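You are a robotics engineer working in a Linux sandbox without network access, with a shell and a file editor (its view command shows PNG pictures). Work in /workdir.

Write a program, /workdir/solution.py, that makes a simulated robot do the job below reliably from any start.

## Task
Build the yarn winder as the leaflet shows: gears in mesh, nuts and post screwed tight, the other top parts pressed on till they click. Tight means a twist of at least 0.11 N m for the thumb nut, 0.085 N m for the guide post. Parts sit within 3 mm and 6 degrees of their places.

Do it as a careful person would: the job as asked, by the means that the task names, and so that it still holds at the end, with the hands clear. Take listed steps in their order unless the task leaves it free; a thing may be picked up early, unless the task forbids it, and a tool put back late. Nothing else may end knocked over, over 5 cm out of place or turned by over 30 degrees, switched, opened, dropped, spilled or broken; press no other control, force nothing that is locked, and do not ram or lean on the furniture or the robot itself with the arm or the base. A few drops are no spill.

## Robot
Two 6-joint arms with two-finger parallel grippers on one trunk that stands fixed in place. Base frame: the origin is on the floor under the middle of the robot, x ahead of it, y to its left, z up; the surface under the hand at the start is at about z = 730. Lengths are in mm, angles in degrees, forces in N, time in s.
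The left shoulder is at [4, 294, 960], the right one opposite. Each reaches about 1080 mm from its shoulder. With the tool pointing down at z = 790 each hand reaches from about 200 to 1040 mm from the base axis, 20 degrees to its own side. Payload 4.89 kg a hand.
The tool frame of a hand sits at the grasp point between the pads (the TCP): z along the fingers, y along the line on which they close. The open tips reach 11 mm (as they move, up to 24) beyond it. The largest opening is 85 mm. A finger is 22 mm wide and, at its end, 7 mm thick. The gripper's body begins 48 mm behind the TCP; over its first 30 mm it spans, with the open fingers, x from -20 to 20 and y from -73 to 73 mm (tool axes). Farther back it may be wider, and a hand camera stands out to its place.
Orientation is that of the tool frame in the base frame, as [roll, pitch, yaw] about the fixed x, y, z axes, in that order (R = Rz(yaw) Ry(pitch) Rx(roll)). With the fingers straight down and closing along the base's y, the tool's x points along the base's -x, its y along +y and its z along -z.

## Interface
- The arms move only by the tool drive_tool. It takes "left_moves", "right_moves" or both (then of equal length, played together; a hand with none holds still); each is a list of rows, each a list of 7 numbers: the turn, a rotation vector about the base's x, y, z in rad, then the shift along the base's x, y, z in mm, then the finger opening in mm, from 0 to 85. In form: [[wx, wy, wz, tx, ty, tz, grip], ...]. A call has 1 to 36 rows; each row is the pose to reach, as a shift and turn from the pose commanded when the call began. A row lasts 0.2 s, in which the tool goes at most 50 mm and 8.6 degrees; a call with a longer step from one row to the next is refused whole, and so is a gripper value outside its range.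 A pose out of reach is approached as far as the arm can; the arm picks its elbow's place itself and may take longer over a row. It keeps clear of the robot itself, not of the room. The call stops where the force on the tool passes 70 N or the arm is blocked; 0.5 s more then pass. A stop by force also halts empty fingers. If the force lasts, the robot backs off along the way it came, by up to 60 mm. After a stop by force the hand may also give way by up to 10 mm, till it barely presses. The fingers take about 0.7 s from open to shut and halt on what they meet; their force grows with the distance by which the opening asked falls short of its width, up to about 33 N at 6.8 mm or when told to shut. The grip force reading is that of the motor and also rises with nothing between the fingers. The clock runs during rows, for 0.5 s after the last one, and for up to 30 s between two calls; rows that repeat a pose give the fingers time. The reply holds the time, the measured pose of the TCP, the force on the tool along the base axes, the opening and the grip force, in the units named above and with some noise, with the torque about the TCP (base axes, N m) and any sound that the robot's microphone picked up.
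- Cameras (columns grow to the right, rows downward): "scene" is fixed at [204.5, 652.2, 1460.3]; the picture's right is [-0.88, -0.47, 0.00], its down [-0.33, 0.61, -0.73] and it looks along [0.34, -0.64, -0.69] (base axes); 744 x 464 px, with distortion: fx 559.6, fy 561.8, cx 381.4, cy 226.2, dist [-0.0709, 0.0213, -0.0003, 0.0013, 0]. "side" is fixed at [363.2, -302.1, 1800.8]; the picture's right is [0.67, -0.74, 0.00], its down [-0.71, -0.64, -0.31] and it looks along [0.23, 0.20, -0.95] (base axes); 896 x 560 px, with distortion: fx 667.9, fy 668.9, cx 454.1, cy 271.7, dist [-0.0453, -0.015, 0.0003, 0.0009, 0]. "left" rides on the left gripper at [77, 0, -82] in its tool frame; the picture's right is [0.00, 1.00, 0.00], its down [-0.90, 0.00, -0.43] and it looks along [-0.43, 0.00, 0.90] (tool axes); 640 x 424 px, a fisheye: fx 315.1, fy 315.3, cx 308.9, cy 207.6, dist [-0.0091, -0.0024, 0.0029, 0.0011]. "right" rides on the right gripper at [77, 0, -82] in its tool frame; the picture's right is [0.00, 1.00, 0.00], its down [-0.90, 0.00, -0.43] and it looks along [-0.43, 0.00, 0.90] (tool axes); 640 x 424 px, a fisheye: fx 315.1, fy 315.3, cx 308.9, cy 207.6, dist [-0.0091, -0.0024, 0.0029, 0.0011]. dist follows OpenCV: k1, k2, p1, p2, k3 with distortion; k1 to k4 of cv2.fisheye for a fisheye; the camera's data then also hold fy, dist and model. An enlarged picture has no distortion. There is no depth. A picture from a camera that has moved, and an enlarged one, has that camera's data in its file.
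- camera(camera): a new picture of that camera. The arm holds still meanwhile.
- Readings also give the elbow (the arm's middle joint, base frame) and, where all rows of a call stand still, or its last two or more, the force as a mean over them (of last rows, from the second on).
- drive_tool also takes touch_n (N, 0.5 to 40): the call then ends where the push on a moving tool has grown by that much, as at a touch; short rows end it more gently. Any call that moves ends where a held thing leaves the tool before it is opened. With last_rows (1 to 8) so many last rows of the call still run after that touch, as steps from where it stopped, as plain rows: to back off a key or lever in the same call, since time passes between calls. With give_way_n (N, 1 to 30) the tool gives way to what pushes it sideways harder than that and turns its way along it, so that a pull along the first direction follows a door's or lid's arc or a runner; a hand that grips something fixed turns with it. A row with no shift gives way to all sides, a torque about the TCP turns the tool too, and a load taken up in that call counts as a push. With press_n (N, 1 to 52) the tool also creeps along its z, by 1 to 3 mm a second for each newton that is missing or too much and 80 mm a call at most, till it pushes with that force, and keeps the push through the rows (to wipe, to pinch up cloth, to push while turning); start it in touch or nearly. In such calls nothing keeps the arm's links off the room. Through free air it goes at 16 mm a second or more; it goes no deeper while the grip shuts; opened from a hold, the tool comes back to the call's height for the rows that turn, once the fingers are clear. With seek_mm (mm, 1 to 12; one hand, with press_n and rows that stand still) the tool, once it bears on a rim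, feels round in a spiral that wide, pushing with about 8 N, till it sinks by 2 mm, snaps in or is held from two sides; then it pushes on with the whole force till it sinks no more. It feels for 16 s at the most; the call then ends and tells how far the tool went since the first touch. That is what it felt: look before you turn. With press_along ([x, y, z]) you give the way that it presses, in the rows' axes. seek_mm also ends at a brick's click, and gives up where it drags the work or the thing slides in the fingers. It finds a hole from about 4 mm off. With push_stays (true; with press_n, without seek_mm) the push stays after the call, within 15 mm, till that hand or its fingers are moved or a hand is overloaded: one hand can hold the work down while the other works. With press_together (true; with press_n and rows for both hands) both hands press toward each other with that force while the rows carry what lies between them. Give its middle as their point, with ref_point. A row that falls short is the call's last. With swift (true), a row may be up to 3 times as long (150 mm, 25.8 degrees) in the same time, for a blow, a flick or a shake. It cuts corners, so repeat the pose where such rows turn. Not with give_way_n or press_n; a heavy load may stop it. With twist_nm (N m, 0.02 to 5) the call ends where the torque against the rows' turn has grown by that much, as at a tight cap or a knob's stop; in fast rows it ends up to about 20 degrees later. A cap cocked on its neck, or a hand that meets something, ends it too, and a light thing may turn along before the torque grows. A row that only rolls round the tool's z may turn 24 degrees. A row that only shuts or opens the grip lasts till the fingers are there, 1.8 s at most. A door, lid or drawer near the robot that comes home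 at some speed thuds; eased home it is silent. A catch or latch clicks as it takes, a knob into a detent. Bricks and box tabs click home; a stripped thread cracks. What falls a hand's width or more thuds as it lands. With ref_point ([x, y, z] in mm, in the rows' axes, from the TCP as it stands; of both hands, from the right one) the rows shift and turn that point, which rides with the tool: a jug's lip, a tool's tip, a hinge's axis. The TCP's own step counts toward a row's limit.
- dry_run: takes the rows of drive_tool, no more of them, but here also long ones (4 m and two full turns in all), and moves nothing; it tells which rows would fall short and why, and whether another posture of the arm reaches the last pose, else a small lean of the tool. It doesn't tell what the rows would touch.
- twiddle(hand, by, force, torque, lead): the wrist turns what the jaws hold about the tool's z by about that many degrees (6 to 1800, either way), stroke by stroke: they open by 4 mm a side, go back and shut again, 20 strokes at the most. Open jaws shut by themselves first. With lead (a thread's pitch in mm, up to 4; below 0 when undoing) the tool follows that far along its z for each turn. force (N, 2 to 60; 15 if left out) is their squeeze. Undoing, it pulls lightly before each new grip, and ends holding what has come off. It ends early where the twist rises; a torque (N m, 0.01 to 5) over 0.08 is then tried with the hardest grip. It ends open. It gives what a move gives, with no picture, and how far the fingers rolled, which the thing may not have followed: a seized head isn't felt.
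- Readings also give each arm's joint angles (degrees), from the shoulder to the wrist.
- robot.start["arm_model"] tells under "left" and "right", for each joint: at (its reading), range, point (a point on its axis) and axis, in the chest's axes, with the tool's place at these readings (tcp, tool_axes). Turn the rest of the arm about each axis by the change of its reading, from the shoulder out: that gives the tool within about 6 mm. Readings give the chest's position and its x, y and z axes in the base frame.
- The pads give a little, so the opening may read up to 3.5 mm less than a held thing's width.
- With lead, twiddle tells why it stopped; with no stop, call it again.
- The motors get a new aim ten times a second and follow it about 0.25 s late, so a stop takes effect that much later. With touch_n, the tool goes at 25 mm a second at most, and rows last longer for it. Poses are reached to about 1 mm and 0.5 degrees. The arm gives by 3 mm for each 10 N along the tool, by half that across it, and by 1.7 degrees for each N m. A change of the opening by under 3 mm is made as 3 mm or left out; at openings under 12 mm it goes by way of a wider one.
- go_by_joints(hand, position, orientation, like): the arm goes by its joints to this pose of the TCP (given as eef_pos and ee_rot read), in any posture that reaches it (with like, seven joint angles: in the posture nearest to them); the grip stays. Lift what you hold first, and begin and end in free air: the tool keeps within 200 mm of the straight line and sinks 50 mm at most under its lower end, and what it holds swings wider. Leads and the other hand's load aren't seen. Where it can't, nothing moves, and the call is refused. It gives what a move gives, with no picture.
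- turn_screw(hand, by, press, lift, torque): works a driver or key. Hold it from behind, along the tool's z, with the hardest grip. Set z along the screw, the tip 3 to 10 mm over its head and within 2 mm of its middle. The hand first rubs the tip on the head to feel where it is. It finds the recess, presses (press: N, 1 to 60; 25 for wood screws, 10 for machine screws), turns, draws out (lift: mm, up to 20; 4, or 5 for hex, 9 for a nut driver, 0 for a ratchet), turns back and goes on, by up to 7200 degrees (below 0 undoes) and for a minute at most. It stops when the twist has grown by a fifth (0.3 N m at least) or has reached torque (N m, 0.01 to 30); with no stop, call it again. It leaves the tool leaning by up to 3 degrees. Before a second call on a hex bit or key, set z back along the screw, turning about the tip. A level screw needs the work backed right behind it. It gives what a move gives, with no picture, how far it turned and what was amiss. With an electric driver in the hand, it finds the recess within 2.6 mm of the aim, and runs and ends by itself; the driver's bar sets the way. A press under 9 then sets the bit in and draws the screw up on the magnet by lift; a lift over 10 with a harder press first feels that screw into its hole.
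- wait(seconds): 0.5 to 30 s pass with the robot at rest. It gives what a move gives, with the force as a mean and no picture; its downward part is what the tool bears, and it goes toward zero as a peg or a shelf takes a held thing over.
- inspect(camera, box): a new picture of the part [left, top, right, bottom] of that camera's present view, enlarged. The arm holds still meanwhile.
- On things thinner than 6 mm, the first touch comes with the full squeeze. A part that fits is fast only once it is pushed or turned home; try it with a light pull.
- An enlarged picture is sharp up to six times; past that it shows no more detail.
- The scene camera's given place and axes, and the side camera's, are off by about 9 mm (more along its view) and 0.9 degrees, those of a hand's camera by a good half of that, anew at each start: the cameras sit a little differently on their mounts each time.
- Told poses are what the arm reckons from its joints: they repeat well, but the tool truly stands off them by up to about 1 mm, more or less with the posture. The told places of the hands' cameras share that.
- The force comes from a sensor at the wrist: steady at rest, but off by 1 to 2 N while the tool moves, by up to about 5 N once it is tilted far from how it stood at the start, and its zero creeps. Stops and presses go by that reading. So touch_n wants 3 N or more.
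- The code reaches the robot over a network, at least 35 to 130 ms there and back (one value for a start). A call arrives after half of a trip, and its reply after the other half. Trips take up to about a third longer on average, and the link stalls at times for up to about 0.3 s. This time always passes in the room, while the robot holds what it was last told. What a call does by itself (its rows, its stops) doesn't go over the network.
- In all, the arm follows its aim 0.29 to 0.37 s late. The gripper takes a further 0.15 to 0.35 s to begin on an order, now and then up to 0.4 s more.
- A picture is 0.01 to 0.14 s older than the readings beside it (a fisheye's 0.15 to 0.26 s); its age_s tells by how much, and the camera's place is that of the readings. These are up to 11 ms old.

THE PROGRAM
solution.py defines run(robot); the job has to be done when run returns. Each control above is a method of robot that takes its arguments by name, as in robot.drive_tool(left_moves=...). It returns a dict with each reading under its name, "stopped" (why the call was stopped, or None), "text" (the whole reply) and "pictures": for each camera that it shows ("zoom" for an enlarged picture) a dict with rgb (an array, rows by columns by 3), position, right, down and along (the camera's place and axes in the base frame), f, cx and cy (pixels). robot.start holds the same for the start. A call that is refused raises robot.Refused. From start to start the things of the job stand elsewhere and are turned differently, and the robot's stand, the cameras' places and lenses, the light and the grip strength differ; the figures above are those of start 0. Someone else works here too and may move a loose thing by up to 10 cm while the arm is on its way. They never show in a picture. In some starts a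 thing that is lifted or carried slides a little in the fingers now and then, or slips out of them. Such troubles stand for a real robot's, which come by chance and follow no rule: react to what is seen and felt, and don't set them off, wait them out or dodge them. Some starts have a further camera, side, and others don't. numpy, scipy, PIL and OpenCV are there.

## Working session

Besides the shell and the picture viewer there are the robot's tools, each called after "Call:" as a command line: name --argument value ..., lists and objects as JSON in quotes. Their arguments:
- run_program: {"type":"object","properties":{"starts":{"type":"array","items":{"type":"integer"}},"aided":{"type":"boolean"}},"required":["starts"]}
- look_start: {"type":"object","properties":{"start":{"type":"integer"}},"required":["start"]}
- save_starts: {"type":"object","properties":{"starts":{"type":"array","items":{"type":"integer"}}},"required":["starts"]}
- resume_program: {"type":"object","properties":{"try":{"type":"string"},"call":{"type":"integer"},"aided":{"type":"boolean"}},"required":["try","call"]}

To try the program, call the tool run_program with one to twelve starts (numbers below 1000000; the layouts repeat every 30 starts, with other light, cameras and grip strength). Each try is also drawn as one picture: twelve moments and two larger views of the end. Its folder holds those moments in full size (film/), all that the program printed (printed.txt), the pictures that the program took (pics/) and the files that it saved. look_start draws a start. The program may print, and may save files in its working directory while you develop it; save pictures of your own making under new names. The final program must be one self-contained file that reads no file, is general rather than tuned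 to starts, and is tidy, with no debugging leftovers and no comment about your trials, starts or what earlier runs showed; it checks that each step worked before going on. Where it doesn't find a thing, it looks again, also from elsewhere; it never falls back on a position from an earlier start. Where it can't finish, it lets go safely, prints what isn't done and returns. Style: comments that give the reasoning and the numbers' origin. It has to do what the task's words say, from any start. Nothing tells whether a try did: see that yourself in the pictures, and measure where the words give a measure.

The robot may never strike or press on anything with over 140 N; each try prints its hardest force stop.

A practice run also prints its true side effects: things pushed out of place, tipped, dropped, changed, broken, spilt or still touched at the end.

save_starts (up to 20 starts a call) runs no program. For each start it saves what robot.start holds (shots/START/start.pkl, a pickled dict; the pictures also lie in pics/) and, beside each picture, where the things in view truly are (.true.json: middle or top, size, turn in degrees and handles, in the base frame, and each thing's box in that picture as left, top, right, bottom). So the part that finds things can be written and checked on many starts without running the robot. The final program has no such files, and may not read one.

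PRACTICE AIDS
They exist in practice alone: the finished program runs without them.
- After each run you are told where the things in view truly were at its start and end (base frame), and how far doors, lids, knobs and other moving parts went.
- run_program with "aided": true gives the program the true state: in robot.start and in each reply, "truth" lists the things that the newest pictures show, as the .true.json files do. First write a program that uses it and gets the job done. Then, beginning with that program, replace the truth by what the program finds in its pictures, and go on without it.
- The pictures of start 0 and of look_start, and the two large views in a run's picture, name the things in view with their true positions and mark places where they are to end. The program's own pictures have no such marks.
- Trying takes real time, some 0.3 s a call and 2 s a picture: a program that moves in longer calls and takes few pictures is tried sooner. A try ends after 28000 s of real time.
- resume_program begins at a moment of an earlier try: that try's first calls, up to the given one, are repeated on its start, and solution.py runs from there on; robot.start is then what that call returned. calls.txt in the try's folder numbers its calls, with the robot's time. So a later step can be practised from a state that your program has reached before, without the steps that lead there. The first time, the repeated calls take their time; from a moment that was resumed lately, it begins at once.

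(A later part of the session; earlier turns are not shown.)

```bash
cd /workdir && cat dev/src/70_plan.py
```

```text
# ---------------------------------------------------------------------------------------------
# Planning: where the hand takes a part, where it sets it down, and the way between
# ---------------------------------------------------------------------------------------------
PAD = 11.0          # half the width of a finger
SKIM = 1.6          # the fingertips stay this far over the table, whose height is known to 1 mm
BACK = 50.0         # the hand draws back this far from a part that it has set down
HOVER = 65.0        # the hand looks at a part from this far short of it


Way = collections.namedtuple("Way", "about pitch shift endwise", defaults=(0, False))


class Grasp:
    """A hold on a part. The hand is turned `about` the part's axis, pitched off that axis and
    shifted along its own x; `endwise` puts the pads on the two ends of a lying part."""

    def __init__(self, kind, pose, way, slack, table):
        upright, self.way = pose.axis[2] > 0.7, way
        if upright:
            # Turns count from the base's edges, so that some hold runs right along them.
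            frame = pose if kind in (LARGE, EYE) else pose @ Pose([0, 0, 0], turn(Z, -heading(pose.R[:, 0])))
            self.width, height = kind.grip
        elif way.endwise:
            frame, self.width, height = pose @ Pose(kind.shape.middle, turn(X, 90)), kind.height, 0
        else:
            frame, height = pose, kind.side
        R = frame.R @ turn(Z, way.about) @ turn(Y, way.pitch) @ DOWN
        tip = frame @ (height * Z) + way.shift * R[:, 0]
        sine, cosine = abs(np.sin(np.radians(way.pitch))), abs(np.cos(np.radians(way.pitch)))
        if not upright and not way.endwise:
            crossing = height + way.shift / (R[:, 0] @ pose.axis)
            self.width = 2 * kind.shape.radius_at(crossing + np.linspace(-PAD, PAD, 23) / sine).max()
        self.opening = min(self.width + slack, 85)
        # How much lower than their middle the slanting fingertips (7 mm thick) end.
        dip = PAD * abs(R[2, 0]) + (self.opening / 2 + 7) * abs(R[2, 1])
        if upright:
            # A slanting pad meets a low part with its lower corner.
            inward = min(1.0, abs(way.pitch) / 50) * PAD * R[:, 0] * np.sign(R[2, 0])
            tip, self.sound = tip + inward * [1, 1, 0] + dip * Z, True
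        else:
            # As deep as the table allows, or 8 mm past the axis; the pads must reach past it.
            rise = (tip - frame.p - (tip - frame.p) @ frame.axis * frame.axis)[2]
            depth = min((tip[2] - table - SKIM - dip) / -R[2, 2], 8 + rise / -R[2, 2] + 11 * cosine)
            tip = tip + depth * R[:, 2]
            self.sound = depth * sine - rise + PAD * cosine > 2.5 and self.width > 15
        self.tool = Pose(tip - fingertip(self.width) * R[:, 2], R)
        self.hold = self.tool.inv() @ pose

    @property
    def hover(self):
        return self.tool + -HOVER * self.tool.axis


class Planner:
    """Collision checks for one arm, with the parts in `apart` taken off the table."""

    def __init__(self, bench, arm, other, *apart):
        self.bench, self.arm, self.table = bench, arm, arm.base.p[2] - BASE_THICK
        self.blocks, self.known = np.array(bench.obstacles(*apart)), {}
        # The idle arm is parked by the time that this one comes near.
        self.tall = np.array([*bench.room, column(Pose(other.park.p), 110, -30, 500)])

    def gap(self, tool, opening, load=None):
        """Room left round the hand, its load and the arm; below 0 if the pose can't be had."""
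        arm = posture(self.arm.side, tool)
        if arm is None:
            return -np.inf
        hand = placed(tool, hand_balls(round(opening)))
        if (hand[:, 2] - hand[:, 3]).min() < self.table + SKIM - 0.7:
            return -np.inf
        if load is not None:
            hand = np.vstack([hand, placed(tool, load)])
        links = min(clearance(arm[1], self.blocks), clearance(arm[1], self.tall),
                    (arm[1][:, 2] - arm[1][:, 3]).min() - self.table)
        return min(clearance(hand, self.blocks), links - 5)

    def cost(self, poses, opening):
        """What speaks against working in these poses: little room, a wound-up wrist, a long reach."""
        room = np.inf
        for pose in poses:
            room = min(room, self.gap(pose, opening))
            if room < 1.5:
                return np.inf
        roll = posture(self.arm.side, poses[0])[0]
        reach = np.linalg.norm((poses[0].p - SHOULDER * [1, self.arm.side, 1])[:2])
        return 12 / min(room, 20) + (roll / 140) ** 4 + abs(roll) / 500 + (reach / 900) ** 4

    def grasps(self, kind, pose, ways):
        """The feasible ones of these ways as (cost, grasp), the best first."""
        found = []
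        for way in ways:
            for slack, penalty in ((14, 0), (8, 1.5), (5, 4)):
                grasp = Grasp(kind, pose, way, slack, self.table)
                halfway = grasp.tool + -20 * grasp.tool.axis
                cost = self.cost([grasp.tool, halfway, grasp.hover], grasp.opening) if grasp.sound else np.inf
                if cost < np.inf:
                    found.append((cost + penalty + 8 * abs(grasp.tool.R[2, 1]) + abs(way.shift) / 8, grasp))
                    break
        return sorted(found, key=lambda item: item[0])

    def detours(self, start, goal):
        """Corners of ways to try: the straight one, then ever higher and wider ones, then random ones."""
        yield [goal]
        shoulder, top = SHOULDER * [1, self.arm.side, 1], max(start.p[2], goal.p[2])
        for rise, back in sorted(itertools.product((0, 15, 35, 60, 100, 150, 220), (0, 70, 160, 280)), key=sum):
            lifted = [Pose([*pose.p[:2], top + rise], pose.R) for pose in (start, goal)]
            drawn = [pose + back * unit((shoulder - pose.p) * [1, 1, 0]) for pose in lifted]
            # At arm's length the hand can only rise as it draws back.
            lifted = [pose if posture(self.arm.side, pose) else None for pose in lifted]
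            yield [pose for pose in (lifted[0], *(drawn if back else ()), lifted[1], goal) if pose]
        chance = np.random.default_rng(0)
        for _ in range(120):
            out = [pose + (chance.normal(25 * Z, 25) - chance.uniform(0, 90) * pose.axis) for pose in (start, goal)]
            middle = Pose(chance.normal((start.p + goal.p + shoulder) / 3 + 40 * Z, 70),
                          turn(Z, lean_and_yaw((start, goal)[chance.integers(2)].R)[1]) @ DOWN)
            if all(posture(self.arm.side, pose) for pose in (*out, middle)):
                yield [out[0], middle, out[1], goal]

    def route(self, start, goal, opening, load=None):
        """Corners of the lowest free way to the goal; None if there is none.

        A low way keeps a part's fall short if it slips."""
        ends = [(self.gap(pose, opening, load), pose.p) for pose in (start, goal)]
        # 12 mm of room allow for cut corners; near the ends there needn't be more than they have.
        for room, growth in ((12, 0.15), (8, 0.05), (4, 0.02)):
            for corners in self.detours(start, goal):
                poses = [pose for a, b in zip([start] + corners, corners)
                         for pose in glide(self.arm.side, a, b, 12, 6)]
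                poses = [pose for first in range(7) for pose in poses[first::7]]      # a coarse pass first
                if all(self.gap(pose, opening, load) >= min(room, *(
                        max(gap, -3) - 1 + growth * np.linalg.norm(pose.p - p) for gap, p in ends)) for pose in poses):
                    return corners
        return None

    def free_places(self, near):
        """Bare places on the table in front of the base, the roomy ones near that point first."""
        base, low = self.bench.base, self.bench.limits[0]
        places = [base @ [x, y, -BASE_THICK] for x in np.arange(-125, low[0] + 90, -40) for y in range(-280, 400, 40)]
        rated = []
        for place in places:
            place[2] = self.table
            room = clearance(np.r_[place + 10 * Z, 0][None], self.blocks)
            if room > 55:
                rated.append((np.linalg.norm(place - near) - 4 * min(room, 95), place))
        return [place for _, place in sorted(rated, key=lambda item: item[0])]


def ways_to_hold(thing, purpose):
    """Lists of ways to "mount" a part, to "stand" it up or just to "shift" it, the plain ones first."""
    kind = thing.kind
    if thing.upright:
        # No finger may come down on the crank pin or on the eye's ring.
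        turns = [about for about in range(0, 360, 15) if kind not in (LARGE, EYE)
                 or abs(wrap(about - 90 * (kind is EYE), 180)) <= 45]
        if purpose == "mount":
            return [[Way(about, 0) for about in turns]]
        return [[Way(*way) for way in itertools.product(turns, (0, 14, -14, 26, -26, 38), shifts)]
                for shifts in ([0], [-5, 5])]
    if purpose == "stand":
        # The hand leans 32 degrees to the part's top end and ends 58 degrees the other way, camera
        # uppermost: that shares the quarter turn so that neither camera nor body meets the table.
        return [[Way(180, 58)]]

    def ways(rolls, shifts, endwise=False):
        return [Way(about + roll, sign * pitch, sign * shift, endwise) for about, sign in ((180, 1), (0, -1))
                for roll in rolls for pitch in (90, 76, 104, 62, 118, 50, 130) for shift in shifts]

    ends = kind.side - np.array([3, kind.height - 5])
    return [ways([0], [0]), ways([11, -11, 20, -20], [0]) + ways([0, 11, -11], [*ends, *-ends])
            + (ways([0, 8, -8], [0, -5, 5], True) if kind.height < 83 else [])]
```

```bash
cd /workdir && cat dev/src/80_build.py
```

```text
# ---------------------------------------------------------------------------------------------
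# The job
# ---------------------------------------------------------------------------------------------
class Step:
    """One part's place on the base.

    seat: height of its underside when home. entry: the same as it meets its pin.
    yaw: its turn, where that matters. torque: for a screwed part. click: for a pressed one."""

    def __init__(self, kind, pin, seat, entry=None, rest=0.0, yaw=None, torque=None, click=False, short=0.0):
        self.kind, self.pin, self.seat, self.yaw = kind, pin, seat, yaw
        self.entry, self.rest = entry or PINS[pin][2], rest + short
        self.torque, self.click, self.short = torque, click, short
        self.name = f"{kind.name} on the {pin}"

    def poses(self, base):
        """All the poses of the part that are right."""
        place = np.r_[PINS[self.pin][:2], self.seat]
        if self.yaw is None:
            return [base @ Pose(place, turn(Z, a)) for a in range(0, 360, 15)]
        period = 180 if self.kind is EYE else 360 if self.kind is LARGE else 360 / self.kind.shape.teeth
        return [base @ Pose(place, turn(Z, self.yaw + a)) for a in np.arange(0, 360, period)]


# The leaflet's steps in its order. It shows the crank pointing outward, which puts a tooth of the
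# large gear on the line of the axles; the middle gear then needs a gap there, and the small a tooth.
STEPS = [Step(SPACER, "large", 0), Step(SPACER, "middle", 0),
         Step(SPACER, "small", 0, short=9),         # the palm would meet the tall axle
         Step(SMALL, "small", 10, yaw=-90), Step(MIDDLE, "middle", 10, yaw=-80), Step(LARGE, "large", 10, yaw=-90),
         Step(NUT, "middle", 33.3, rest=6, torque=0.11), Step(NUT, "large", 33.3, rest=6, torque=0.11),
         Step(PLATTER, "small", 50, rest=2, click=True), Step(NUT, "small", 67.5, rest=6, torque=0.11),
         Step(POST, "stud", 0, rest=4, torque=0.085),
         Step(SPOOL, "pin", 0, rest=3, click=True), Step(EYE, "stud", 71, 81, rest=3, yaw=90, click=True),
         Step(CONE, "small", 54, 80, rest=3, click=True), Step(HANDLE, "crank", 20, rest=3, click=True)]

# Where the survey's pictures are taken from, as the tool's place by the base and its pitch.
STATIONS = {"left": [(-190, 50, 15), (-190, 310, 15), (60, 340, 0)],
            "right": [(-190, -260, 15), (60, -280, 0), (60, 10, 0)]}


class Builder:
    def __init__(self, robot):
        self.arms = [Arm(robot, "left"), Arm(robot, "right")]
        self.bench = None

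    def other(self, arm):
        return self.arms[arm is self.arms[0]]

    def planner(self, arm, *apart):
        return Planner(self.bench, arm, self.other(arm), *apart, arm.held)

    # -- Moving ---------------------------------------------------------------------------------
    def park(self, arm):
        if np.linalg.norm(arm.tool.p - arm.park.p) > 5:
            self.travel(arm, arm.park)

    def travel(self, arm, goal):
        """Move the hand to a pose by a free way. Before the survey all poses lie high over the table."""
        corners = [goal]
        if self.bench:
            load = placed(arm.hold, Thing(arm.held.kind, Pose([0, 0, 0])).balls()) if arm.held else None
            corners = self.planner(arm).route(arm.tool, goal, arm.opening, load)
        if corners is None:
            raise Setback("no free way for the hand")
        if arm.move(*corners):
            raise Setback(f"the hand was stopped on its way: {arm.reply['stopped']}")

    def go(self, arm, goal):
        self.park(self.other(arm))
        self.travel(arm, goal)

    # -- Getting to know the bench --------------------------------------------------------------
    def calibrate(self, arm, base):
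        centre, views = base @ [-15, 10, 0], []
        for yaw, pitch, distance, shift in CALIBRATION:
            inward = unit((SHOULDER * [1, arm.side, 1] - centre) * [1, 1, 0])
            poses = [aimed(centre + shift * Y + back * inward, distance, yaw, pitch) for back in (0, 40, 80, 120)]
            for pose in [pose for pose in poses if posture(arm.side, pose)][:1]:
                self.go(arm, pose)
                views.append(arm.look(centre, 175))
        arm.mount, arm.base, scatter, count = solve_mount(views, base, arm.mount)
        print("cal", arm.name, (CAMERA.inv() @ arm.mount).p.round(1), arm.base.p.round(1), round(heading(arm.base.R[:, 0]), 2), round(scatter, 2), count)

    def overview(self, arm):
        views = []
        for x, y, pitch in STATIONS[arm.name]:
            poses = [Pose(arm.base @ [x - back, y, 290], turn(Y, pitch - back / 10) @ DOWN) for back in (0, 50, 100)]
            self.go(arm, next(pose for pose in poses if posture(arm.side, pose)))
            views.append(arm.look())
        return views

    def survey(self):
        left, right = self.arms
        base, views = find_base(left.look()), []
        for arm in self.arms:
            self.calibrate(arm, base)
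            views += self.overview(arm)
        base = left.base
        leaflet = find_leaflet(views[-1], base)
        hidden = Bench(base, leaflet, 2000, 2000).room[:3] + [block(base, [*BASE_LOW, -BASE_THICK], [*BASE_HIGH, 0])]
        self.bench = Bench(base, leaflet, *(table_edge(views, base, way, hidden) for way in (-Y, -X)))
        self.bench.note_strangers(self.bench.take_stock(views))
        print("stock", [(t.kind.name, t.middle.round().tolist(), t.upright) for t in self.bench.things])

    def locate(self, arm, thing):
        """Measure a loose part from where the hand is; a part that isn't there is looked for."""
        kind, table = thing.kind, arm.base.p[2] - BASE_THICK
        view = arm.look(thing.middle, max(kind.radius, kind.height / 2) + 24)
        hidden = self.bench.fixed() + self.bench.room
        pose, support = fit_resting(view, kind, np.r_[thing.middle[:2], table], 14, hidden)
        score = likeness(view, kind, pose, hidden) or 0
        print("locate", kind.name, (pose @ kind.shape.middle).round(1), round(support, 2), round(score, 2))
        if score < 0.3:
            self.bench.things.remove(thing)
            self.look_for(kind, thing.middle)
            raise Setback(f"the {kind.name} wasn't where it had been")
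        thing.pose = pose

    def viewpoint(self, point, distance):
        """An arm and a pose from which its camera looks down on a point."""
        options = []
        for arm in self.arms:
            planner = self.planner(arm)
            for yaw, pitch in itertools.product(range(-150, 181, 30), (20, 5, -10, -22)):
                pose = aimed(point, distance, yaw, pitch)
                if not behind(point[None] + 5 * Z, (pose @ CAMERA).p, self.bench.room + self.bench.fixed(), 8)[0]:
                    options.append((planner.cost([pose], 85) + abs(pitch - 20) / 25 + self.effort(arm, pose), arm, pose))
        cost, arm, pose = min(options, key=lambda item: item[0])
        if cost == np.inf:
            raise Setback("no place to look from")
        return arm, pose

    def effort(self, arm, pose):
        return np.linalg.norm(arm.tool.p - pose.p) / 1000 + np.linalg.norm(arm.tool.R - pose.R) / 10

    def look_for(self, kind, near):
        """Find a part again: first round the place where it was, then all over the table."""
        arm, pose = self.viewpoint(near, 340)
        arm.jaws(85)
        self.go(arm, pose)
        self.bench.take_stock([arm.look()])
        if self.bench.missing(kind):
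            for arm in self.arms:
                arm.jaws(85)
            self.bench.things = [thing for thing in self.bench.things if thing.mounted]
            self.bench.strangers = []
            views = [view for arm in self.arms for view in self.overview(arm)]
            self.bench.note_strangers(self.bench.take_stock(views))

    # -- Choosing what to do with a part --------------------------------------------------------
    def seating(self, planner, step, hold, width):
        """The cheapest (cost, pose of the part) in which a hand that holds it so can seat it."""
        options = []
        for pose in step.poses(planner.arm.base):
            tool = pose @ hold.inv()
            key = planner.arm.name, round(heading(tool.R[:, 0]) / 3)
            if key not in planner.known:
                rises = np.linspace(step.short, step.entry - step.seat + 8, 4)
                planner.known[key] = planner.cost([tool + rise * Z for rise in rises], width + 10)
            options.append((planner.known[key], pose))
        return min(options, key=lambda item: item[0])

    def plan_mount(self, thing, step):
        """(cost, arm, grasp, pose) to put an upright part straight on its place, or None."""
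        options = []
        for arm in self.arms:
            planner = self.planner(arm, thing)
            for cost, grasp in planner.grasps(thing.kind, thing.pose, ways_to_hold(thing, "mount")[0]):
                more, pose = self.seating(planner, step, grasp.hold, grasp.width)
                turning = np.linalg.norm((pose @ grasp.hold.inv()).R - grasp.tool.R) / 10
                options.append((cost + more + turning + self.effort(arm, grasp.hover), arm, grasp, pose))
        return min((o for o in options if o[0] < np.inf), key=lambda item: item[0], default=None)

    def plan_move(self, thing, step, purpose, useful):
        """(cost, arm, grasp, pose) to set a part down where `useful` says that it can go on from."""
        kind, ends = thing.kind, [thing.pose]
        if kind.even and purpose == "stand":
            ends.append(thing.pose @ Pose(kind.height * Z, turn(X, 180)))
        for ways in ways_to_hold(thing, purpose):
            options = []
            for arm, pose in itertools.product(self.arms, ends):
                planner = self.planner(arm, thing)
                options += [(cost + 3 * (grasp.tool.axis[2] + 1) + self.effort(arm, grasp.hover), planner, grasp, pose)
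                            for cost, grasp in planner.grasps(kind, pose, ways)]
            for cost, planner, grasp, pose in sorted(options, key=lambda item: item[0])[:6]:
                for place in planner.free_places((thing.middle + self.bench.base.p) / 2)[:12]:
                    start = Pose(place) if purpose == "stand" else pose + (place - thing.middle) * [1, 1, 0]
                    targets = []
                    for yaw in range(0, 360, 20):
                        target = start.turned(turn(Z, yaw), place)
                        tool = target @ grasp.hold.inv()
                        clear = tool + -BACK * tool.axis
                        more = planner.cost([tool + 1.0 * Z, tool + 25 * Z, clear, clear + 60 * Z], grasp.opening)
                        targets.append((more + np.linalg.norm(tool.R - grasp.tool.R) / 10, target))
                    for more, target in sorted(targets, key=lambda item: item[0])[:8]:
                        if more < 6 and useful(target):
                            return cost + more, planner.arm, grasp, target
        return None

    def plan(self, thing, step):
        """The next move that brings a part nearer to its place: its purpose, arm, grasp and goal."""
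        def from_there(planning):
            def useful(pose):
                now, thing.pose = thing.pose, pose
                plan = planning()
                thing.pose = now
                return plan is not None and plan[0] < 7
            return useful

        def mount():
            return self.plan_mount(thing, step)

        def stand():
            return self.plan_move(thing, step, "stand", from_there(mount))

        purpose, direct = ("mount", mount) if thing.upright else ("stand", stand)
        plan = direct()
        if plan is None:
            purpose, plan = "shift", self.plan_move(thing, step, "shift", from_there(direct))
        if plan is None:
            raise Setback(f"no way to take the {thing.kind.name}")
        return purpose, *plan[1:]

    # -- Handling -------------------------------------------------------------------------------
    def take(self, thing, step):
        """Go to a part, measure it and pick it up; gives the purpose, the arm and the part's goal."""
        if not thing.upright or not thing.kind.even:
            arm, pose = self.viewpoint(thing.middle, 215)
            arm.asked = 85
            self.go(arm, pose)
            self.locate(arm, thing)
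        for _ in range(4):
            purpose, arm, grasp, goal = self.plan(thing, step)
            print("plan", purpose, arm.name, tuple(grasp.way), grasp.opening, goal.p.round())
            if np.linalg.norm(arm.tool.p - grasp.hover.p) < 8 and np.linalg.norm(arm.tool.R - grasp.tool.R) < 0.4 and _:
                break
            arm.jaws(grasp.opening)
            self.go(arm, grasp.hover)
            self.locate(arm, thing)
        else:
            raise Setback(f"the {thing.kind.name} isn't seen the same way twice")
        if arm.asked != grasp.opening:
            arm.jaws(grasp.opening)
        arm.move(grasp.hover, grasp.tool + -30 * grasp.tool.axis, settle=0)
        if arm.move(grasp.tool, touch_n=6) and np.linalg.norm(arm.tool.p - grasp.tool.p) > 2.5:
            arm.move(grasp.hover)
            raise Setback(f"the fingers met something on their way to the {thing.kind.name}")
        reached = arm.tool
        arm.shut_on(grasp.width)
        print("grip", round(arm.opening, 1), grasp.width, arm.reply[arm.name + "_gripper_force"], (reached.p - grasp.tool.p).round(1), arm.reply[arm.name + "_wrist_force"])
        if not -4.5 < arm.opening - grasp.width < 2:
            arm.jaws(grasp.opening)
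            arm.move(grasp.hover)
            raise Setback(f"the jaws didn't shut on the {thing.kind.name}")
        # The pads centre the part between them; else it sits as it lay.
        hold = reached.inv() @ (grasp.tool @ grasp.hold)
        arm.held, arm.hold, arm.width = thing, hold + (grasp.hold.p[1] - hold.p[1]) * Y, arm.opening
        arm.move(arm.tool + 14 * Z)
        self.check_hold(arm)
        return purpose, arm, goal

    def check_hold(self, arm):
        """See how the part sits in the jaws now: it may have slid, or be gone."""
        kind, pose = arm.held.kind, arm.tool @ arm.hold
        if abs(arm.opening - arm.width) > 4:
            raise Setback(f"the {kind.name} slipped from the fingers")
        view = arm.look(pose @ kind.shape.middle, max(kind.radius, kind.height / 2) + 12)
        pose = view.tool @ arm.hold
        fitted, support = fit_held(view, kind, pose)
        print("hold", kind.name, round(support, 2), ((fitted.p - pose.p) @ arm.tool.R).round(2), np.degrees(Rotation.from_matrix(fitted.R @ pose.R.T).as_rotvec() @ arm.tool.R).round(1), round(arm.opening, 1))
        DEBUG(view, kind.shape, fitted)
        # Across the pads their own centring is surer than the picture.
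        arm.hold = view.tool.inv() @ fitted
        arm.hold = arm.hold + -(arm.hold @ kind.shape.middle)[1] * Y

    def let_go(self, arm, slack, away):
        thing = arm.held
        thing.pose = arm.tool @ arm.hold
        arm.jaws(arm.width + slack)
        arm.held = None
        arm.move(arm.tool + away)

    def set_down(self, arm, goal):
        """Put the held part on the table in this pose."""
        thing = arm.held
        self.go(arm, (goal + 16 * Z) @ arm.hold.inv())
        self.check_hold(arm)
        tool = goal @ arm.hold.inv()
        arm.move(tool + 8 * Z, settle=0)
        arm.move(tool + -3 * Z, step=3, touch_n=3.5)
        print("set down", (arm.tool.p - tool.p).round(1), arm.reply["stopped"] is not None, arm.reply[arm.name + "_wrist_force"])
        self.let_go(arm, 14, -BACK * arm.tool.axis)
        thing.pose = goal

    def put_on(self, arm, step, goal):
        """Bring the held part over its pin and lower it as far as it goes under a light push."""
        above = goal + (step.entry - step.seat + 6) * Z
        self.go(arm, above @ arm.hold.inv())
        self.check_hold(arm)
        arm.sounds.clear()
        arm.move(above @ arm.hold.inv())
        arm.move((goal + (step.short - 2) * Z) @ arm.hold.inv(), step=4, touch_n=6)
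        for attempt in range(4):
            left = (arm.tool @ arm.hold).p[2] - goal.p[2]
            print("put on", step.name, arm.name, (goal.inv() @ arm.tool @ arm.hold).p.round(2), arm.reply["stopped"] is not None, arm.reply[arm.name + "_wrist_force"])
            if left < step.rest + 1.8:
                return
            if isinstance(step.kind.shape, Gear) and left < 12:
                # It stands tooth on tooth: rocked by a third of a tooth each way, it drops in.
                angles = 120 / step.kind.shape.teeth * np.sin(np.linspace(0, 2 * np.pi, 25))
                arm.drive([arm.tool.turned(turn(Z, a), goal.p) for a in angles], press_n=5, press_along=[0, 0, -1])
            else:
                arm.drive([arm.tool] * 2, press_n=8, press_along=[0, 0, -1], seek_mm=3 + attempt)
        raise Setback(f"the {step.kind.name} doesn't go onto its pin")

    def screw(self, arm, step, goal):
        """Turn the held part down till it is tight; the hand ends open."""
        for _ in range(6):
            # 1.6 times the twist asked for, as the sensor is noisy; the pitch of M6 is 1 mm.
            arm.read(arm.robot.twiddle(hand=arm.name, by=1800, lead=1.0, torque=1.6 * step.torque))
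            arm.asked = arm.opening
            print("twiddle", (goal.inv() @ arm.tool @ arm.hold).p.round(2), arm.reply["fingers rolled"], arm.reply["stopped"], np.degrees(lean_and_yaw(arm.tool.R)[0]).round(1))
            if arm.reply["stopped"]:
                break
            arm.move(Pose([*goal.p[:2], arm.tool.p[2]], turn(Z, lean_and_yaw(arm.tool.R)[1]) @ DOWN))

    def press(self, arm, step, goal):
        for force in (8, 11, 14, 17, 20):
            if arm.sounds:
                break
            arm.drive([arm.tool] * 8, press_n=force)
            print("press", force, (goal.inv() @ arm.tool @ arm.hold).p.round(2), arm.reply["stopped"], arm.reply[arm.name + "_wrist_force"])

    def push(self, arm, step, goal):
        kind = step.kind
        arm.jaws(0 if kind is EYE else max(0, 2 * kind.shape.radii[-1] - 14))
        top = goal @ ((kind.height + fingertip(arm.asked)) * Z)
        arm.move(Pose(top + 14 * Z, arm.tool.R))
        arm.move(Pose(top - 2 * Z, arm.tool.R), step=3, touch_n=5)
        print("push touch", (arm.tool.p - top).round(2))
        for force in (20, 25, 30, 35, 40):
            arm.drive([arm.tool] * 8, press_n=force)
            print("push", force, (arm.tool.p - top).round(2), arm.reply["stopped"], arm.reply[arm.name + "_wrist_force"])
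            if arm.sounds:
                break
        arm.move(arm.tool + 25 * Z)

    def mount(self, step):
        loose = [thing for thing in self.bench.things if thing.kind is step.kind and not thing.mounted]
        thing = min(loose, key=lambda thing: np.linalg.norm(thing.middle - self.bench.base.p))
        while True:
            purpose, arm, goal = self.take(thing, step)
            if purpose == "mount":
                break
            self.set_down(arm, goal)
        self.put_on(arm, step, goal)
        CHECKPOINT(self, "put")
        self.finish(arm, step, goal)

    def finish(self, arm, step, goal):
        thing = arm.held
        if step.torque:
            self.screw(arm, step, goal)
        if step.click:
            self.press(arm, step, goal)
        top = goal.p[2] + max(step.kind.height, step.entry - step.seat)
        self.let_go(arm, 10, (top + 24 + 16 - arm.tool.p[2]) * Z)
        thing.pose, thing.mounted = goal, True
        if step.click and not arm.sounds:
            self.push(arm, step, goal)
```

```bash
cd /workdir && ls dev && for f in dev/build.sh dev/resume.sh dev/devrun.py dev/r1.py dev/rep.py dev/lib.py dev/dbg.py dev/fake.py; do echo "=== $f"; cat $f; done; nproc; free -g
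```

```text
arm0.py
bases.pkl
build.sh
cal0.py
cal1.pkl
cal1.py
cal2.pkl
cal2.py
collect.py
dbg.py
devrun.py
ds.py
fake.py
geo1.py
geo2.py
geo3.py
geo4.py
lib.py
mini.py
ortho.py
r1.py
rep.py
resume.sh
src
stats.py
=== dev/build.sh
#!/bin/bash
# usage: build.sh [extra files]
cd /workdir; cat dev/src/[0-8]*.py "$@" > solution.py; python3 -m py_compile solution.py
=== dev/resume.sh
#!/bin/bash
# usage: resume.sh RUN CALL script  : embeds the checkpoint
cd /workdir
python3 - "$@" <<'EOP'
import sys,base64
d=open(f"/workdir/runs/{sys.argv[1]}/ck{sys.argv[2]}.pkl","rb").read()
open("/tmp/ck.py","w").write(f"import base64,io\nCK=base64.b64decode({base64.b64encode(d)!r})\nCALL={sys.argv[2]}\n")
EOP
dev/build.sh dev/devrun.py /tmp/ck.py "$3"
=== dev/devrun.py
import pickle,time
_n=[0,0]
def DEBUG(view,shape,pose,tag=""):
    im=view.pic['rgb'].copy()
    for u,v in view.contour(shape,pose)[1]: cv2.circle(im,(int(round(u*8)),int(round(v*8))),8,(255,0,255),-1,cv2.LINE_AA,3)
    _n[0]+=1; cv2.imwrite(f"dbg{_n[0]:03d}{tag}.jpg",im[...,::-1])
    pickle.dump((view.pic,view.tool.p,view.tool.R,view.cam.p,view.cam.R,view.opening,pose.p,pose.R),open(f"dbg{_n[0]:03d}{tag}.pkl","wb"))
def enc(o):
    if isinstance(o,Kind): return ('K',o.name)
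    if isinstance(o,(Pose,Thing,Bench)): return ('O',type(o).__name__,{k:enc(v) for k,v in o.__dict__.items()})
    if isinstance(o,list): return [enc(v) for v in o]
    return o
def dec(o):
    if isinstance(o,tuple) and len(o) and isinstance(o[0],str):
        if o[0]=='K': return [k for k in KINDS if k.name==o[1]][0]
        if o[0]=='O':
            c=globals()[o[1]]; x=c.__new__(c); x.__dict__.update({k:dec(v) for k,v in o[2].items()}); return x
    if isinstance(o,list): return [dec(v) for v in o]
    return o
def CHECKPOINT(b,tag):
    arms=[{k:(b.bench.things.index(v) if k=='held' and v else enc(v)) for k,v in a.__dict__.items() if k not in('robot','reply')} for a in b.arms]
    pickle.dump((enc(b.bench),arms),open(f"ck{_n[1]}.pkl","wb")); print("== checkpoint",tag,"call",_n[1],"cpu",round(time.process_time()))
def RESTORE(robot):
    b=Builder(Counted(robot)); _n[1]=CALL
    R=b.arms[0].robot; R.start={'pictures':{n:R.camera(camera=n)['pictures'][n] for n in('left','right')}}
    bench,arms=pickle.loads(CK); b.bench=dec(bench)
    for a,d in zip(b.arms,arms):
        for k,v in d.items():
            if k not in('tool','opening'): setattr(a,k,b.bench.things[v] if k=='held' and v is not None else dec(v))
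    return b
class Counted:
    def __init__(s,r): s._r=r
    def __getattr__(s,k):
        f=getattr(s._r,k)
        if k in('start','Refused'): return f
        def g(**a):
            _n[1]+=1; r=f(**a)
            if r.get('heard'): print('   [',_n[1],'heard',r['heard'],']')
            return r
        return g
def SHOW(r,tag=""):
    print("##",tag,r["text"].replace("\n"," | ")[:900])
def STATE(a,tag=""):
    r=a.reply; print("##",tag,"t",r["clock"],"p",a.tool.p.round(2),"yaw",round(lean_and_yaw(a.tool.R)[1],1),"lean",np.degrees(lean_and_yaw(a.tool.R)[0]).round(1),"F",r[a.name+"_wrist_force"],"T",r[a.name+"_torque"],"open",a.opening,r[a.name+"_gripper_force"],"stop",r["stopped"])
=== dev/r1.py
def run(robot):
    b=Builder(Counted(robot)); b.survey(); CHECKPOINT(b,"survey")
    try:
        for step in STEPS:
            for i in range(5):
                try: b.mount(step); break
                except Setback as e: print("SETBACK",e)
            CHECKPOINT(b,step.name)
    except SystemExit: pass
=== dev/rep.py
def rep(name,*pairs):
    p='/workdir/dev/src/'+name
    s=open(p).read()
    for a,b in zip(pairs[::2],pairs[1::2]):
        if isinstance(a,tuple):
            i=s.index(a[0]); j=s.index(a[1],i) if a[1] else len(s); s=s[:i]+b+s[j:]
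        else:
            assert a in s,('missing',a); assert s.count(a)==1,('many',a); s=s.replace(a,b)
    open(p,'w').write(s)
=== dev/lib.py
import glob,pickle,sys,json
for _f in sorted(glob.glob('/workdir/dev/src/[0-8]*.py')): exec(compile(open(_f).read(),_f,'exec'))
def tool_of(pic,p):
    u,s,v=np.linalg.svd(np.stack([pic['right'],pic['down'],pic['along']],1))
    return Pose(p,u@v@CAMERA.R.T)
def draw(view,shape,pose,im=None,col=(255,0,255),hidden=()):
    im=view.pic['rgb'].copy() if im is None else im
    for u,v in view.contour(shape,pose,hidden)[1]: cv2.circle(im,(int(round(u*8)),int(round(v*8))),6,col,-1,cv2.LINE_AA,3)
    return im
def sheet(ims,f,w=4,sz=None):
    if sz: ims=[cv2.resize(i,sz,interpolation=cv2.INTER_AREA) for i in ims]
    while len(ims)%w: ims.append(ims[0]*0)
    cv2.imwrite(f,np.vstack([np.hstack(ims[i:i+w]) for i in range(0,len(ims),w)])[...,::-1])
def dbg(run,n):
    f=glob.glob(f'/workdir/runs/{run}/dbg{n:03d}*.pkl')[0]
    pic,tp,tR,cp,cR,op,p,R=pickle.load(open(f,'rb'))
    tool=Pose(tp,tR); return View(pic,tool,tool.inv()@Pose(cp,cR),op),Pose(p,R)
=== dev/dbg.py
import sys,glob,cv2,numpy as np
run=sys.argv[1]; fs=sorted(glob.glob(f'/workdir/runs/{run}/dbg*.jpg'))
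if len(sys.argv)>2: fs=[f for f in fs if int(f.split('dbg')[1][:3]) in eval(sys.argv[2])]
sz=int(sys.argv[3]) if len(sys.argv)>3 else 320; w=min(len(fs),1920//sz)
ims=[cv2.putText(cv2.resize(cv2.imread(f),(sz,sz),interpolation=cv2.INTER_AREA),f.split('dbg')[1][:-4],(4,16),0,.5,(0,255,255)) for f in fs]
while len(ims)%w: ims.append(ims[0]*0)
cv2.imwrite('/tmp/o.png',np.vstack([np.hstack(ims[i:i+w]) for i in range(0,len(ims),w)]))
=== dev/fake.py
exec(open('/workdir/dev/ds.py').read())
import time,collections
def DEBUG(*a): pass
def CHECKPOINT(*a): pass
_print=print
LOG=[]
def print(*a): LOG.append(' '.join(map(str,a)))
class FakeArm(Arm):
    def __init__(s,name):
        s.name,s.side=name,1 if name=='left' else -1
        s.mount=CAMERA; s.park=Pose([380,400*s.side,1080],DOWN); s.asked=s.opening=85.; s.held=s.hold=None; s.tool=s.park
        s.reply=collections.defaultdict(lambda:None); s.calls=0; s.sounds=['snap']; s.path=0
    def drive(s,poses,**o):
        s.calls+=1; s.tool=poses[-1]
        if not s.held: s.opening=s.asked
        return s.reply
    def jaws(s,o):
        s.asked=o; s.opening=o; s.calls+=1
    def shut_on(s,w): s.asked=w-9; s.opening=w; s.calls+=1
class Sim(Builder):
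    def __init__(s,bench):
        s.arms=[FakeArm('left'),FakeArm('right')]; s.bench=bench
        for a in s.arms: a.base=bench.base
    def locate(s,arm,thing): pass
    def check_hold(s,arm,*a): pass
    def screw(s,*a): pass
    def press(s,arm,step,goal): arm.tool=goal@arm.hold.inv()
    def confirm(s,*a): pass
def layout(s,seed=0):
    """truth layout s; seed>0 re-turns parts and permutes stand offset"""
    rng=np.random.default_rng(seed*100+s)
    T=truth(s); kit=[t for t in T if t['name'] in NAMES]
    bob=min([t['centre'] for t in T if 'bobbin' in t['name']],key=lambda c:c[0]+c[1],default=None)
    base=BASES[s] if s in BASES else np.array([bob[0]+65,bob[1]-513])
    base=Pose([*base,750])
    lf=[t for t in T if t['name']=='yarn winder leaflet']
    if s in LEAF: leaflet=LEAF[s]
    elif lf: leaflet=Pose([lf[0]['centre'][0]-96.5,lf[0]['centre'][1],730],turn(Z,lf[0]['yaw']+90))
    else:
        rel=np.array([t['centre'] for t in kit])[:,:2]-base.p[:2]
        opts=[(x,y) for y in (50,20,80,0,104) for x in (190,202,230,300) if not ((rel[:,0]>x-35)&(abs(rel[:,1]-y)<245)).any()]
        leaflet=base@Pose([*min(opts,key=lambda o:o[0]),-20])
    b=Bench(base,leaflet,528,396)
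    for t in kit:
        k=NAMES[t['name']]; yaw=t['yaw'] if not seed else rng.uniform(-180,180)
        if t['tilt']>45: R=turn(Z,yaw)@turn(Y,k.rest[0]); p=np.r_[t['centre'][:2],730+k.rest[1]]
        else: R=turn(Z,yaw); p=np.r_[t['centre'][:2],730+k.height/2]
        th=Thing(k,Pose(p-R@k.shape.middle,R))
        for _ in range(300):
            if clearance(th.balls(),b.obstacles())>0.5: break
            th.pose=th.pose.turned(turn(Z,rng.uniform(0,360)),p)
        b.things.append(th)
    for t in T:
        if t['name'] not in NAMES and t['name']!='yarn winder leaflet':
            c=t['centre']; b.strangers.append(block(Pose([c[0],c[1],738],turn(Z,t['yaw'])),[-t['size'][0]/2,-t['size'][1]/2,-8],[t['size'][0]/2,t['size'][1]/2,max(35,t['size'][2])]))
    return b
import os
if not os.path.exists('/workdir/dev/bases.pkl'):
    B,L={},{}
    for s in range(12):
        m,vs=load(s); B[s]=m['left'][1].p[:2]; l=find_leaflet([v for t,a,v in vs if t=='survey'][-1],m['left'][1]); L[s]=(l.p,l.R)
    pickle.dump((B,L),open('/workdir/dev/bases.pkl','wb'))
BASES,LEAF=pickle.load(open('/workdir/dev/bases.pkl','rb')); LEAF={s:Pose(*v) for s,v in LEAF.items()}
def play(s,seed=0,verbose=False):
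    b=Sim(layout(s,seed)); LOG.clear(); t=time.process_time(); fails=[]
    for step in STEPS:
        if not any(t.kind is step.kind and not t.mounted for t in b.bench.things): fails.append('absent '+step.name); continue
        try: b.mount(step)
        except Setback as e:
            th=[t for t in b.bench.things if t.kind is step.kind and not t.mounted]; th=min(th,key=lambda t:np.linalg.norm(t.middle-b.bench.base.p))
            fails.append(f"{step.name}: {e} rel {(th.middle-b.bench.base.p)[:2].round()} abs {th.middle[:2].round()} dir {heading(th.pose.axis):.0f}")
            th.pose=step.poses(b.bench.base)[0]; th.mounted=True
            for a in b.arms: a.held=None; a.tool=a.park
    shifts=sum('plan shift' in l for l in LOG)//2
    _print(s,seed,'calls',sum(a.calls for a in b.arms),'shifts',shifts,'cpu',round(time.process_time()-t),fails,flush=True)
    if verbose: _print('\n'.join(LOG))
    return b
if __name__=='__main__':
    for seed in eval(sys.argv[2]):
        for s in eval(sys.argv[1]): play(s,seed,len(sys.argv)>3)
2
               total        used        free      shared  buff/cache   available
Mem:               3           0           3           0           0           3
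Swap:              0           0           0
```

```bash
cd /workdir && cat runs/015_start0/printed.txt | cut -c1-220 | head -120; ls runs/015_start0 | head -80; cat shots/0/*side*.true.json | head -60
```

```text
press 8 [ 0.4  -0.91  6.17] None [-0.1, 1.9, 8.1]
press 11 [ 0.6  -1.02  5.97] None [-0.5, 2.1, 10.6]
press 14 [ 0.7  -1.12  5.87] None [-1.6, 2.9, 14.7]
press 17 [ 0.67 -1.22  5.77] None [-1.5, 4.1, 16.7]
press 20 [ 0.66 -1.32  5.57] None [-1.6, 4.3, 18.9]
push touch [ 0.29 -0.82  2.34]
   [ 236 heard snap ]
push 20 [ 0.19 -0.92  0.64] None [-3.7, 3.8, 20.6]
== checkpoint platter call 237 cpu 1
locate thumb nut [618.1 397.6 736.5] 0.41 0.61
plan mount left (300, 0, 0, False) 38 [620.  14. 817.]
locate thumb nut [618.5 397.6 736.4] 0.44 0.57
plan mount left (300, 0, 0, False) 38 [620.  14. 817.]
grip 23.9 24 32.7 [-0.1 -0.2  0. ] [0.6, -0.3, -0.7]
   same 0.7 slid 0.71 [-0.5  0.8  0.5] 0.1
hold thumb nut 0.7 [-0.26  0.79  0.16] [0. 0. 0.] 23.9
   same 0.71 slid 0.57 [-2.4  0.9  2.3] 0.8
hold thumb nut 0.71 [-0.19  0.84  0.14] [-0. -0.  0.] 23.9
put on thumb nut on the small left [-0.06 -0.37  5.36] True [0.3, -0.1, -0.7]
== checkpoint put call 251 cpu 2
twiddle [-0.66 -0.28  4.17] 1050.0 None [-0.1  1.   0. ]
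twiddle [-0.34 -0.12  2.66] 900.0 None [-0.1 -0.1  0. ]
twiddle [ 0.23 -0.56  2.76] 208.0 the twist at the wrist rose to the torque asked for [ 0.2 -0.3  0. ]
== checkpoint thumb nut on the small call 258 cpu 2
locate guide post [749.  134.6 740. ] 0.72 0.57
plan stand left (180, 58, 0, False) 32.0 [455.  34. 730.]
locate guide post [748.2 135.8 739.9] 0.65 0.61
plan stand left (180, 58, 0, False) 32.0 [455.  34. 730.]
grip 18.1 18.0 24.1 [ 0.4  0.4 -0.2] [0.3, -0.2, -1.7]
   same 0.38 slid 0.39 [-0.6  1.   1.2] 0.8
hold guide post 0.38 [-0.56  1.2   0.47] [-0.  -0.1  0. ] 18.1
   same 0.41 slid 0.5 [-0.8  1.1  1.3] 0.4
hold guide post 0.41 [0.08 1.01 0.38] [0.  0.2 0. ] 18.1
set down [-0.1  0.3  0.4] True [1.2, 0.2, 3.1]
locate guide post [454.4  34.2 770.4] 0.49 0.56
plan mount left (330, 0, 0, False) 32 [590. 103. 750.]
locate guide post [454.1  34.2 770.4] 0.57 0.54
plan mount left (330, 0, 0, False) 32 [590. 103. 750.]
grip 18.1 18 28.3 [-0.1 -0.3  0.2] [1.4, 0.0, -1.1]
   same 0.63 slid 0.64 [-0.1  0.9  0.1] 0.1
hold guide post 0.63 [ 0.02  0.86 -0.07] [-0.  -0.1  0. ] 18.1
   same 0.57 slid 0.58 [ 0.3  0.7 -0.1] 0.0
hold guide post 0.57 [ 0.31  0.71 -0.06] [ 0.  0. -0.] 18.1
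put on guide post on the stud left [-0.39  0.16  3.37] True [0.8, 0.5, 0.6]
== checkpoint put call 288 cpu 6
twiddle [-0.2  -0.71  1.17] 1050.0 None [-0.4  0.8  0. ]
twiddle [-0.3  -0.02  1.27] 19.0 the twist at the wrist rose to the torque asked for [ 0.2 -0.1  0. ]
== checkpoint guide post on the stud call 293 cpu 6
locate tension spool [ 919.4 -282.5  742.9] 0.68 0.43
plan shift right (0, -118, 5, True) 44.0 [ 491. -340.  743.]
locate tension spool [ 919.2 -282.7  743. ] 0.6 0.37
plan shift right (0, -118, 5, True) 44.0 [ 491. -340.  743.]
grip 30.0 30.0 27.6 [ 0.7 -0.1  0.1] [0.3, 0.0, 0.9]
   same 0.5 slid 0.37 [-7.1  0.1  9.1] 1.9
hold tension spool 0.5 [ 0.62 -0.08 -0.3 ] [ 0.  0. -0.] 30.0
   same 0.34 slid 0.41 [-3.  -0.   6.8] 2.0
hold tension spool 0.41 [-2.99 -0.    6.75] [ 0.  0. -0.] 30.0
set down [-0.1  0.  -3. ] True [-0.2, 0.4, -0.3]
locate tension spool [ 490.7 -324.4  742.9] 0.49 0.4
plan stand right (180, 58, 0, False) 38.0 [ 496. -326.  731.]
locate tension spool [ 491.2 -323.3  742.8] 0.58 0.6
plan stand right (180, 58, 0, False) 38.0 [ 496. -326.  731.]
grip 23.6 24.0 26.6 [ 0.2 -0.1 -0.6] [-0.7, 0.3, -0.9]
   same 0.53 slid 0.6 [-4.1 -0.2  5. ] 1.8
hold tension spool 0.6 [-4.08 -0.18  4.99] [-0.  -0.9 -0. ] 23.6
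   same 0.61 slid 0.55 [ 4.2 -0.  10. ] 9.0
hold tension spool 0.61 [-0.01 -0.16 -0.  ] [0. 0. 0.] 23.6
set down [-0.2 -0.6 -2.9] False [-0.8, -0.2, -0.1]
plan mount right (15, 0, 0, False) 38 [650. 103. 751.]
locate tension spool [ 495.7 -326.1  745.9] 0.68 0.67
plan mount right (15, 0, 0, False) 38 [650. 103. 751.]
grip 22.8 24 31.6 [-0.1 -0.3 -0.8] [0.0, 0.0, 0.6]
   same 0.75 slid 0.77 [-0.1  0.   0.2] 0.0
hold tension spool 0.75 [-0.01  0.01  0.12] [-0.  -0.1  0. ] 22.8
   same 0.8 slid 0.81 [-0.1 -0.   0.1] 0.0
hold tension spool 0.8 [-0.05 -0.03  0.03] [-0.  -0.1 -0. ] 22.8
put on tension spool on the pin right [ 0.22  0.43 20.26] True [-0.3, 0.1, 1.6]
put on tension spool on the pin right [ 4.62 -0.99  1.66] True [-0.3, 0.0, 0.9]
== checkpoint put call 340 cpu 13
press 8 [ 4.72 -1.02  1.46] None [-2.2, -1.5, 8.6]
press 11 [ 4.69 -1.11  1.46] None [-2.7, -1.8, 10.5]
press 14 [ 4.7  -1.16  1.36] None [-3.7, -2.6, 14.5]
   [ 344 heard snap ]
press 17 [ 4.27 -1.06  0.56] None [-3.7, -3.6, 16.8]
== checkpoint tension spool on the pin call 346 cpu 13
locate guide eye [817.5 295.2 738.6] 0.35 0.46
plan stand left (180, 58, 0, False) 32.0 [455.  74. 730.]
locate guide eye [813.4 296.6 738.7] 0.33 0.5
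plan stand left (180, 58, 0, False) 32.0 [455.  74. 730.]
grip 19.2 18.0 30.8 [-0.  -0.3 -0.3] [-1.3, -1.1, -3.6]
   same 0.51 slid 0.46 [-11.1   0.5  15.8] 3.1
hold guide eye 0.51 [0.02 0.52 0.02] [-9.3  0.1  5.9] 19.2
SETBACK the hand was stopped on its way: stopped in row 6 (left hand): the held thing left the tool; the commanded pose is now the measured one
locate guide eye [820.7 310.1 747.5] 0.04 0.02
SETBACK the guide eye wasn't where it had been
locate guide eye [708.5 286.9 738.6] 0.39 0.45
plan shift left (0, -90, 0, False) 32.0 [443.  86. 741.]
locate guide eye [707.7 286.7 738.6] 0.42 0.47
plan shift left (0, -90, 0, False) 32.0 [443.  87. 741.]
grip 17.7 18.0 26.4 [-0.3  0.2 -0.8] [0.6, 0.3, 0.3]
   same 0.46 slid 0.46 [-0.5  0.9 -2.8] 10.1
hold guide eye 0.46 [ 0.03  1.16 -0.  ] [-33.6   0.   -0.1] 17.7
   same 0.52 slid 0.59 [-2.4  1.4  2. ] 1.0
hold guide eye 0.59 [-2.38  1.39  2.03] [-0.2  0.3 -0. ] 17.7
set down [0.8 0.1 3.7] True [2.6, 1.5, 2.4]
locate guide eye [454.4  75.4 738.7] 0.42 0.5
plan stand right (180, 58, 0, False) 32.0 [455.  34. 731.]
locate guide eye [457.2  73.2 739.6] 0.38 0.53
plan shift left (0, -104, 0, False) 32.0 [446.   9. 742.]
locate guide eye [454.3  75.9 738.6] 0.42 0.5
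plan stand right (180, 58, 0, False) 32.0 [455.  34. 731.]
locate guide eye [456.8  74.6 739.6] 0.39 0.51
plan shift left (0, -104, 0, False) 32.0 [441.  44. 742.]
locate guide eye [454.5  75.9 738.6] 0.43 0.51
SETBACK the guide eye isn't seen the same way twice
== checkpoint guide eye on the stud call 402 cpu 22
locate winding cone [449.7 226.2 752.3] 0.65 0.55
plan stand right (180, 58, 0, False) 56.69483016445271 [454. 194. 731.]
locate winding cone [450.6 224.9 753.1] 0.66 0.52
plan stand right (180, 58, 0, False) 56.69483016445271 [454. 194. 731.]
calls.txt
ck237.pkl
ck251.pkl
ck258.pkl
ck288.pkl
ck293.pkl
ck340.pkl
ck346.pkl
ck402.pkl
ck436.pkl
ck443.pkl
ck477.pkl
ck482.pkl
dbg001.jpg
dbg001.pkl
dbg002.jpg
dbg002.pkl
dbg003.jpg
dbg003.pkl
dbg004.jpg
dbg004.pkl
dbg005.jpg
dbg005.pkl
dbg006.jpg
dbg006.pkl
dbg007.jpg
dbg007.pkl
dbg008.jpg
dbg008.pkl
dbg009.jpg
dbg009.pkl
dbg010.jpg
dbg010.pkl
dbg011.jpg
dbg011.pkl
dbg012.jpg
dbg012.pkl
dbg013.jpg
dbg013.pkl
dbg014.jpg
dbg014.pkl
dbg015.jpg
dbg015.pkl
dbg016.jpg
dbg016.pkl
dbg017.jpg
dbg017.pkl
dbg018.jpg
dbg018.pkl
dbg019.jpg
dbg019.pkl
dbg020.jpg
dbg020.pkl
dbg021.jpg
dbg021.pkl
dbg022.jpg
dbg022.pkl
dbg023.jpg
dbg023.pkl
film
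film.png
pics
printed.txt
solution.pycat: 'shots/0/*side*.true.json': No such file or directory
```

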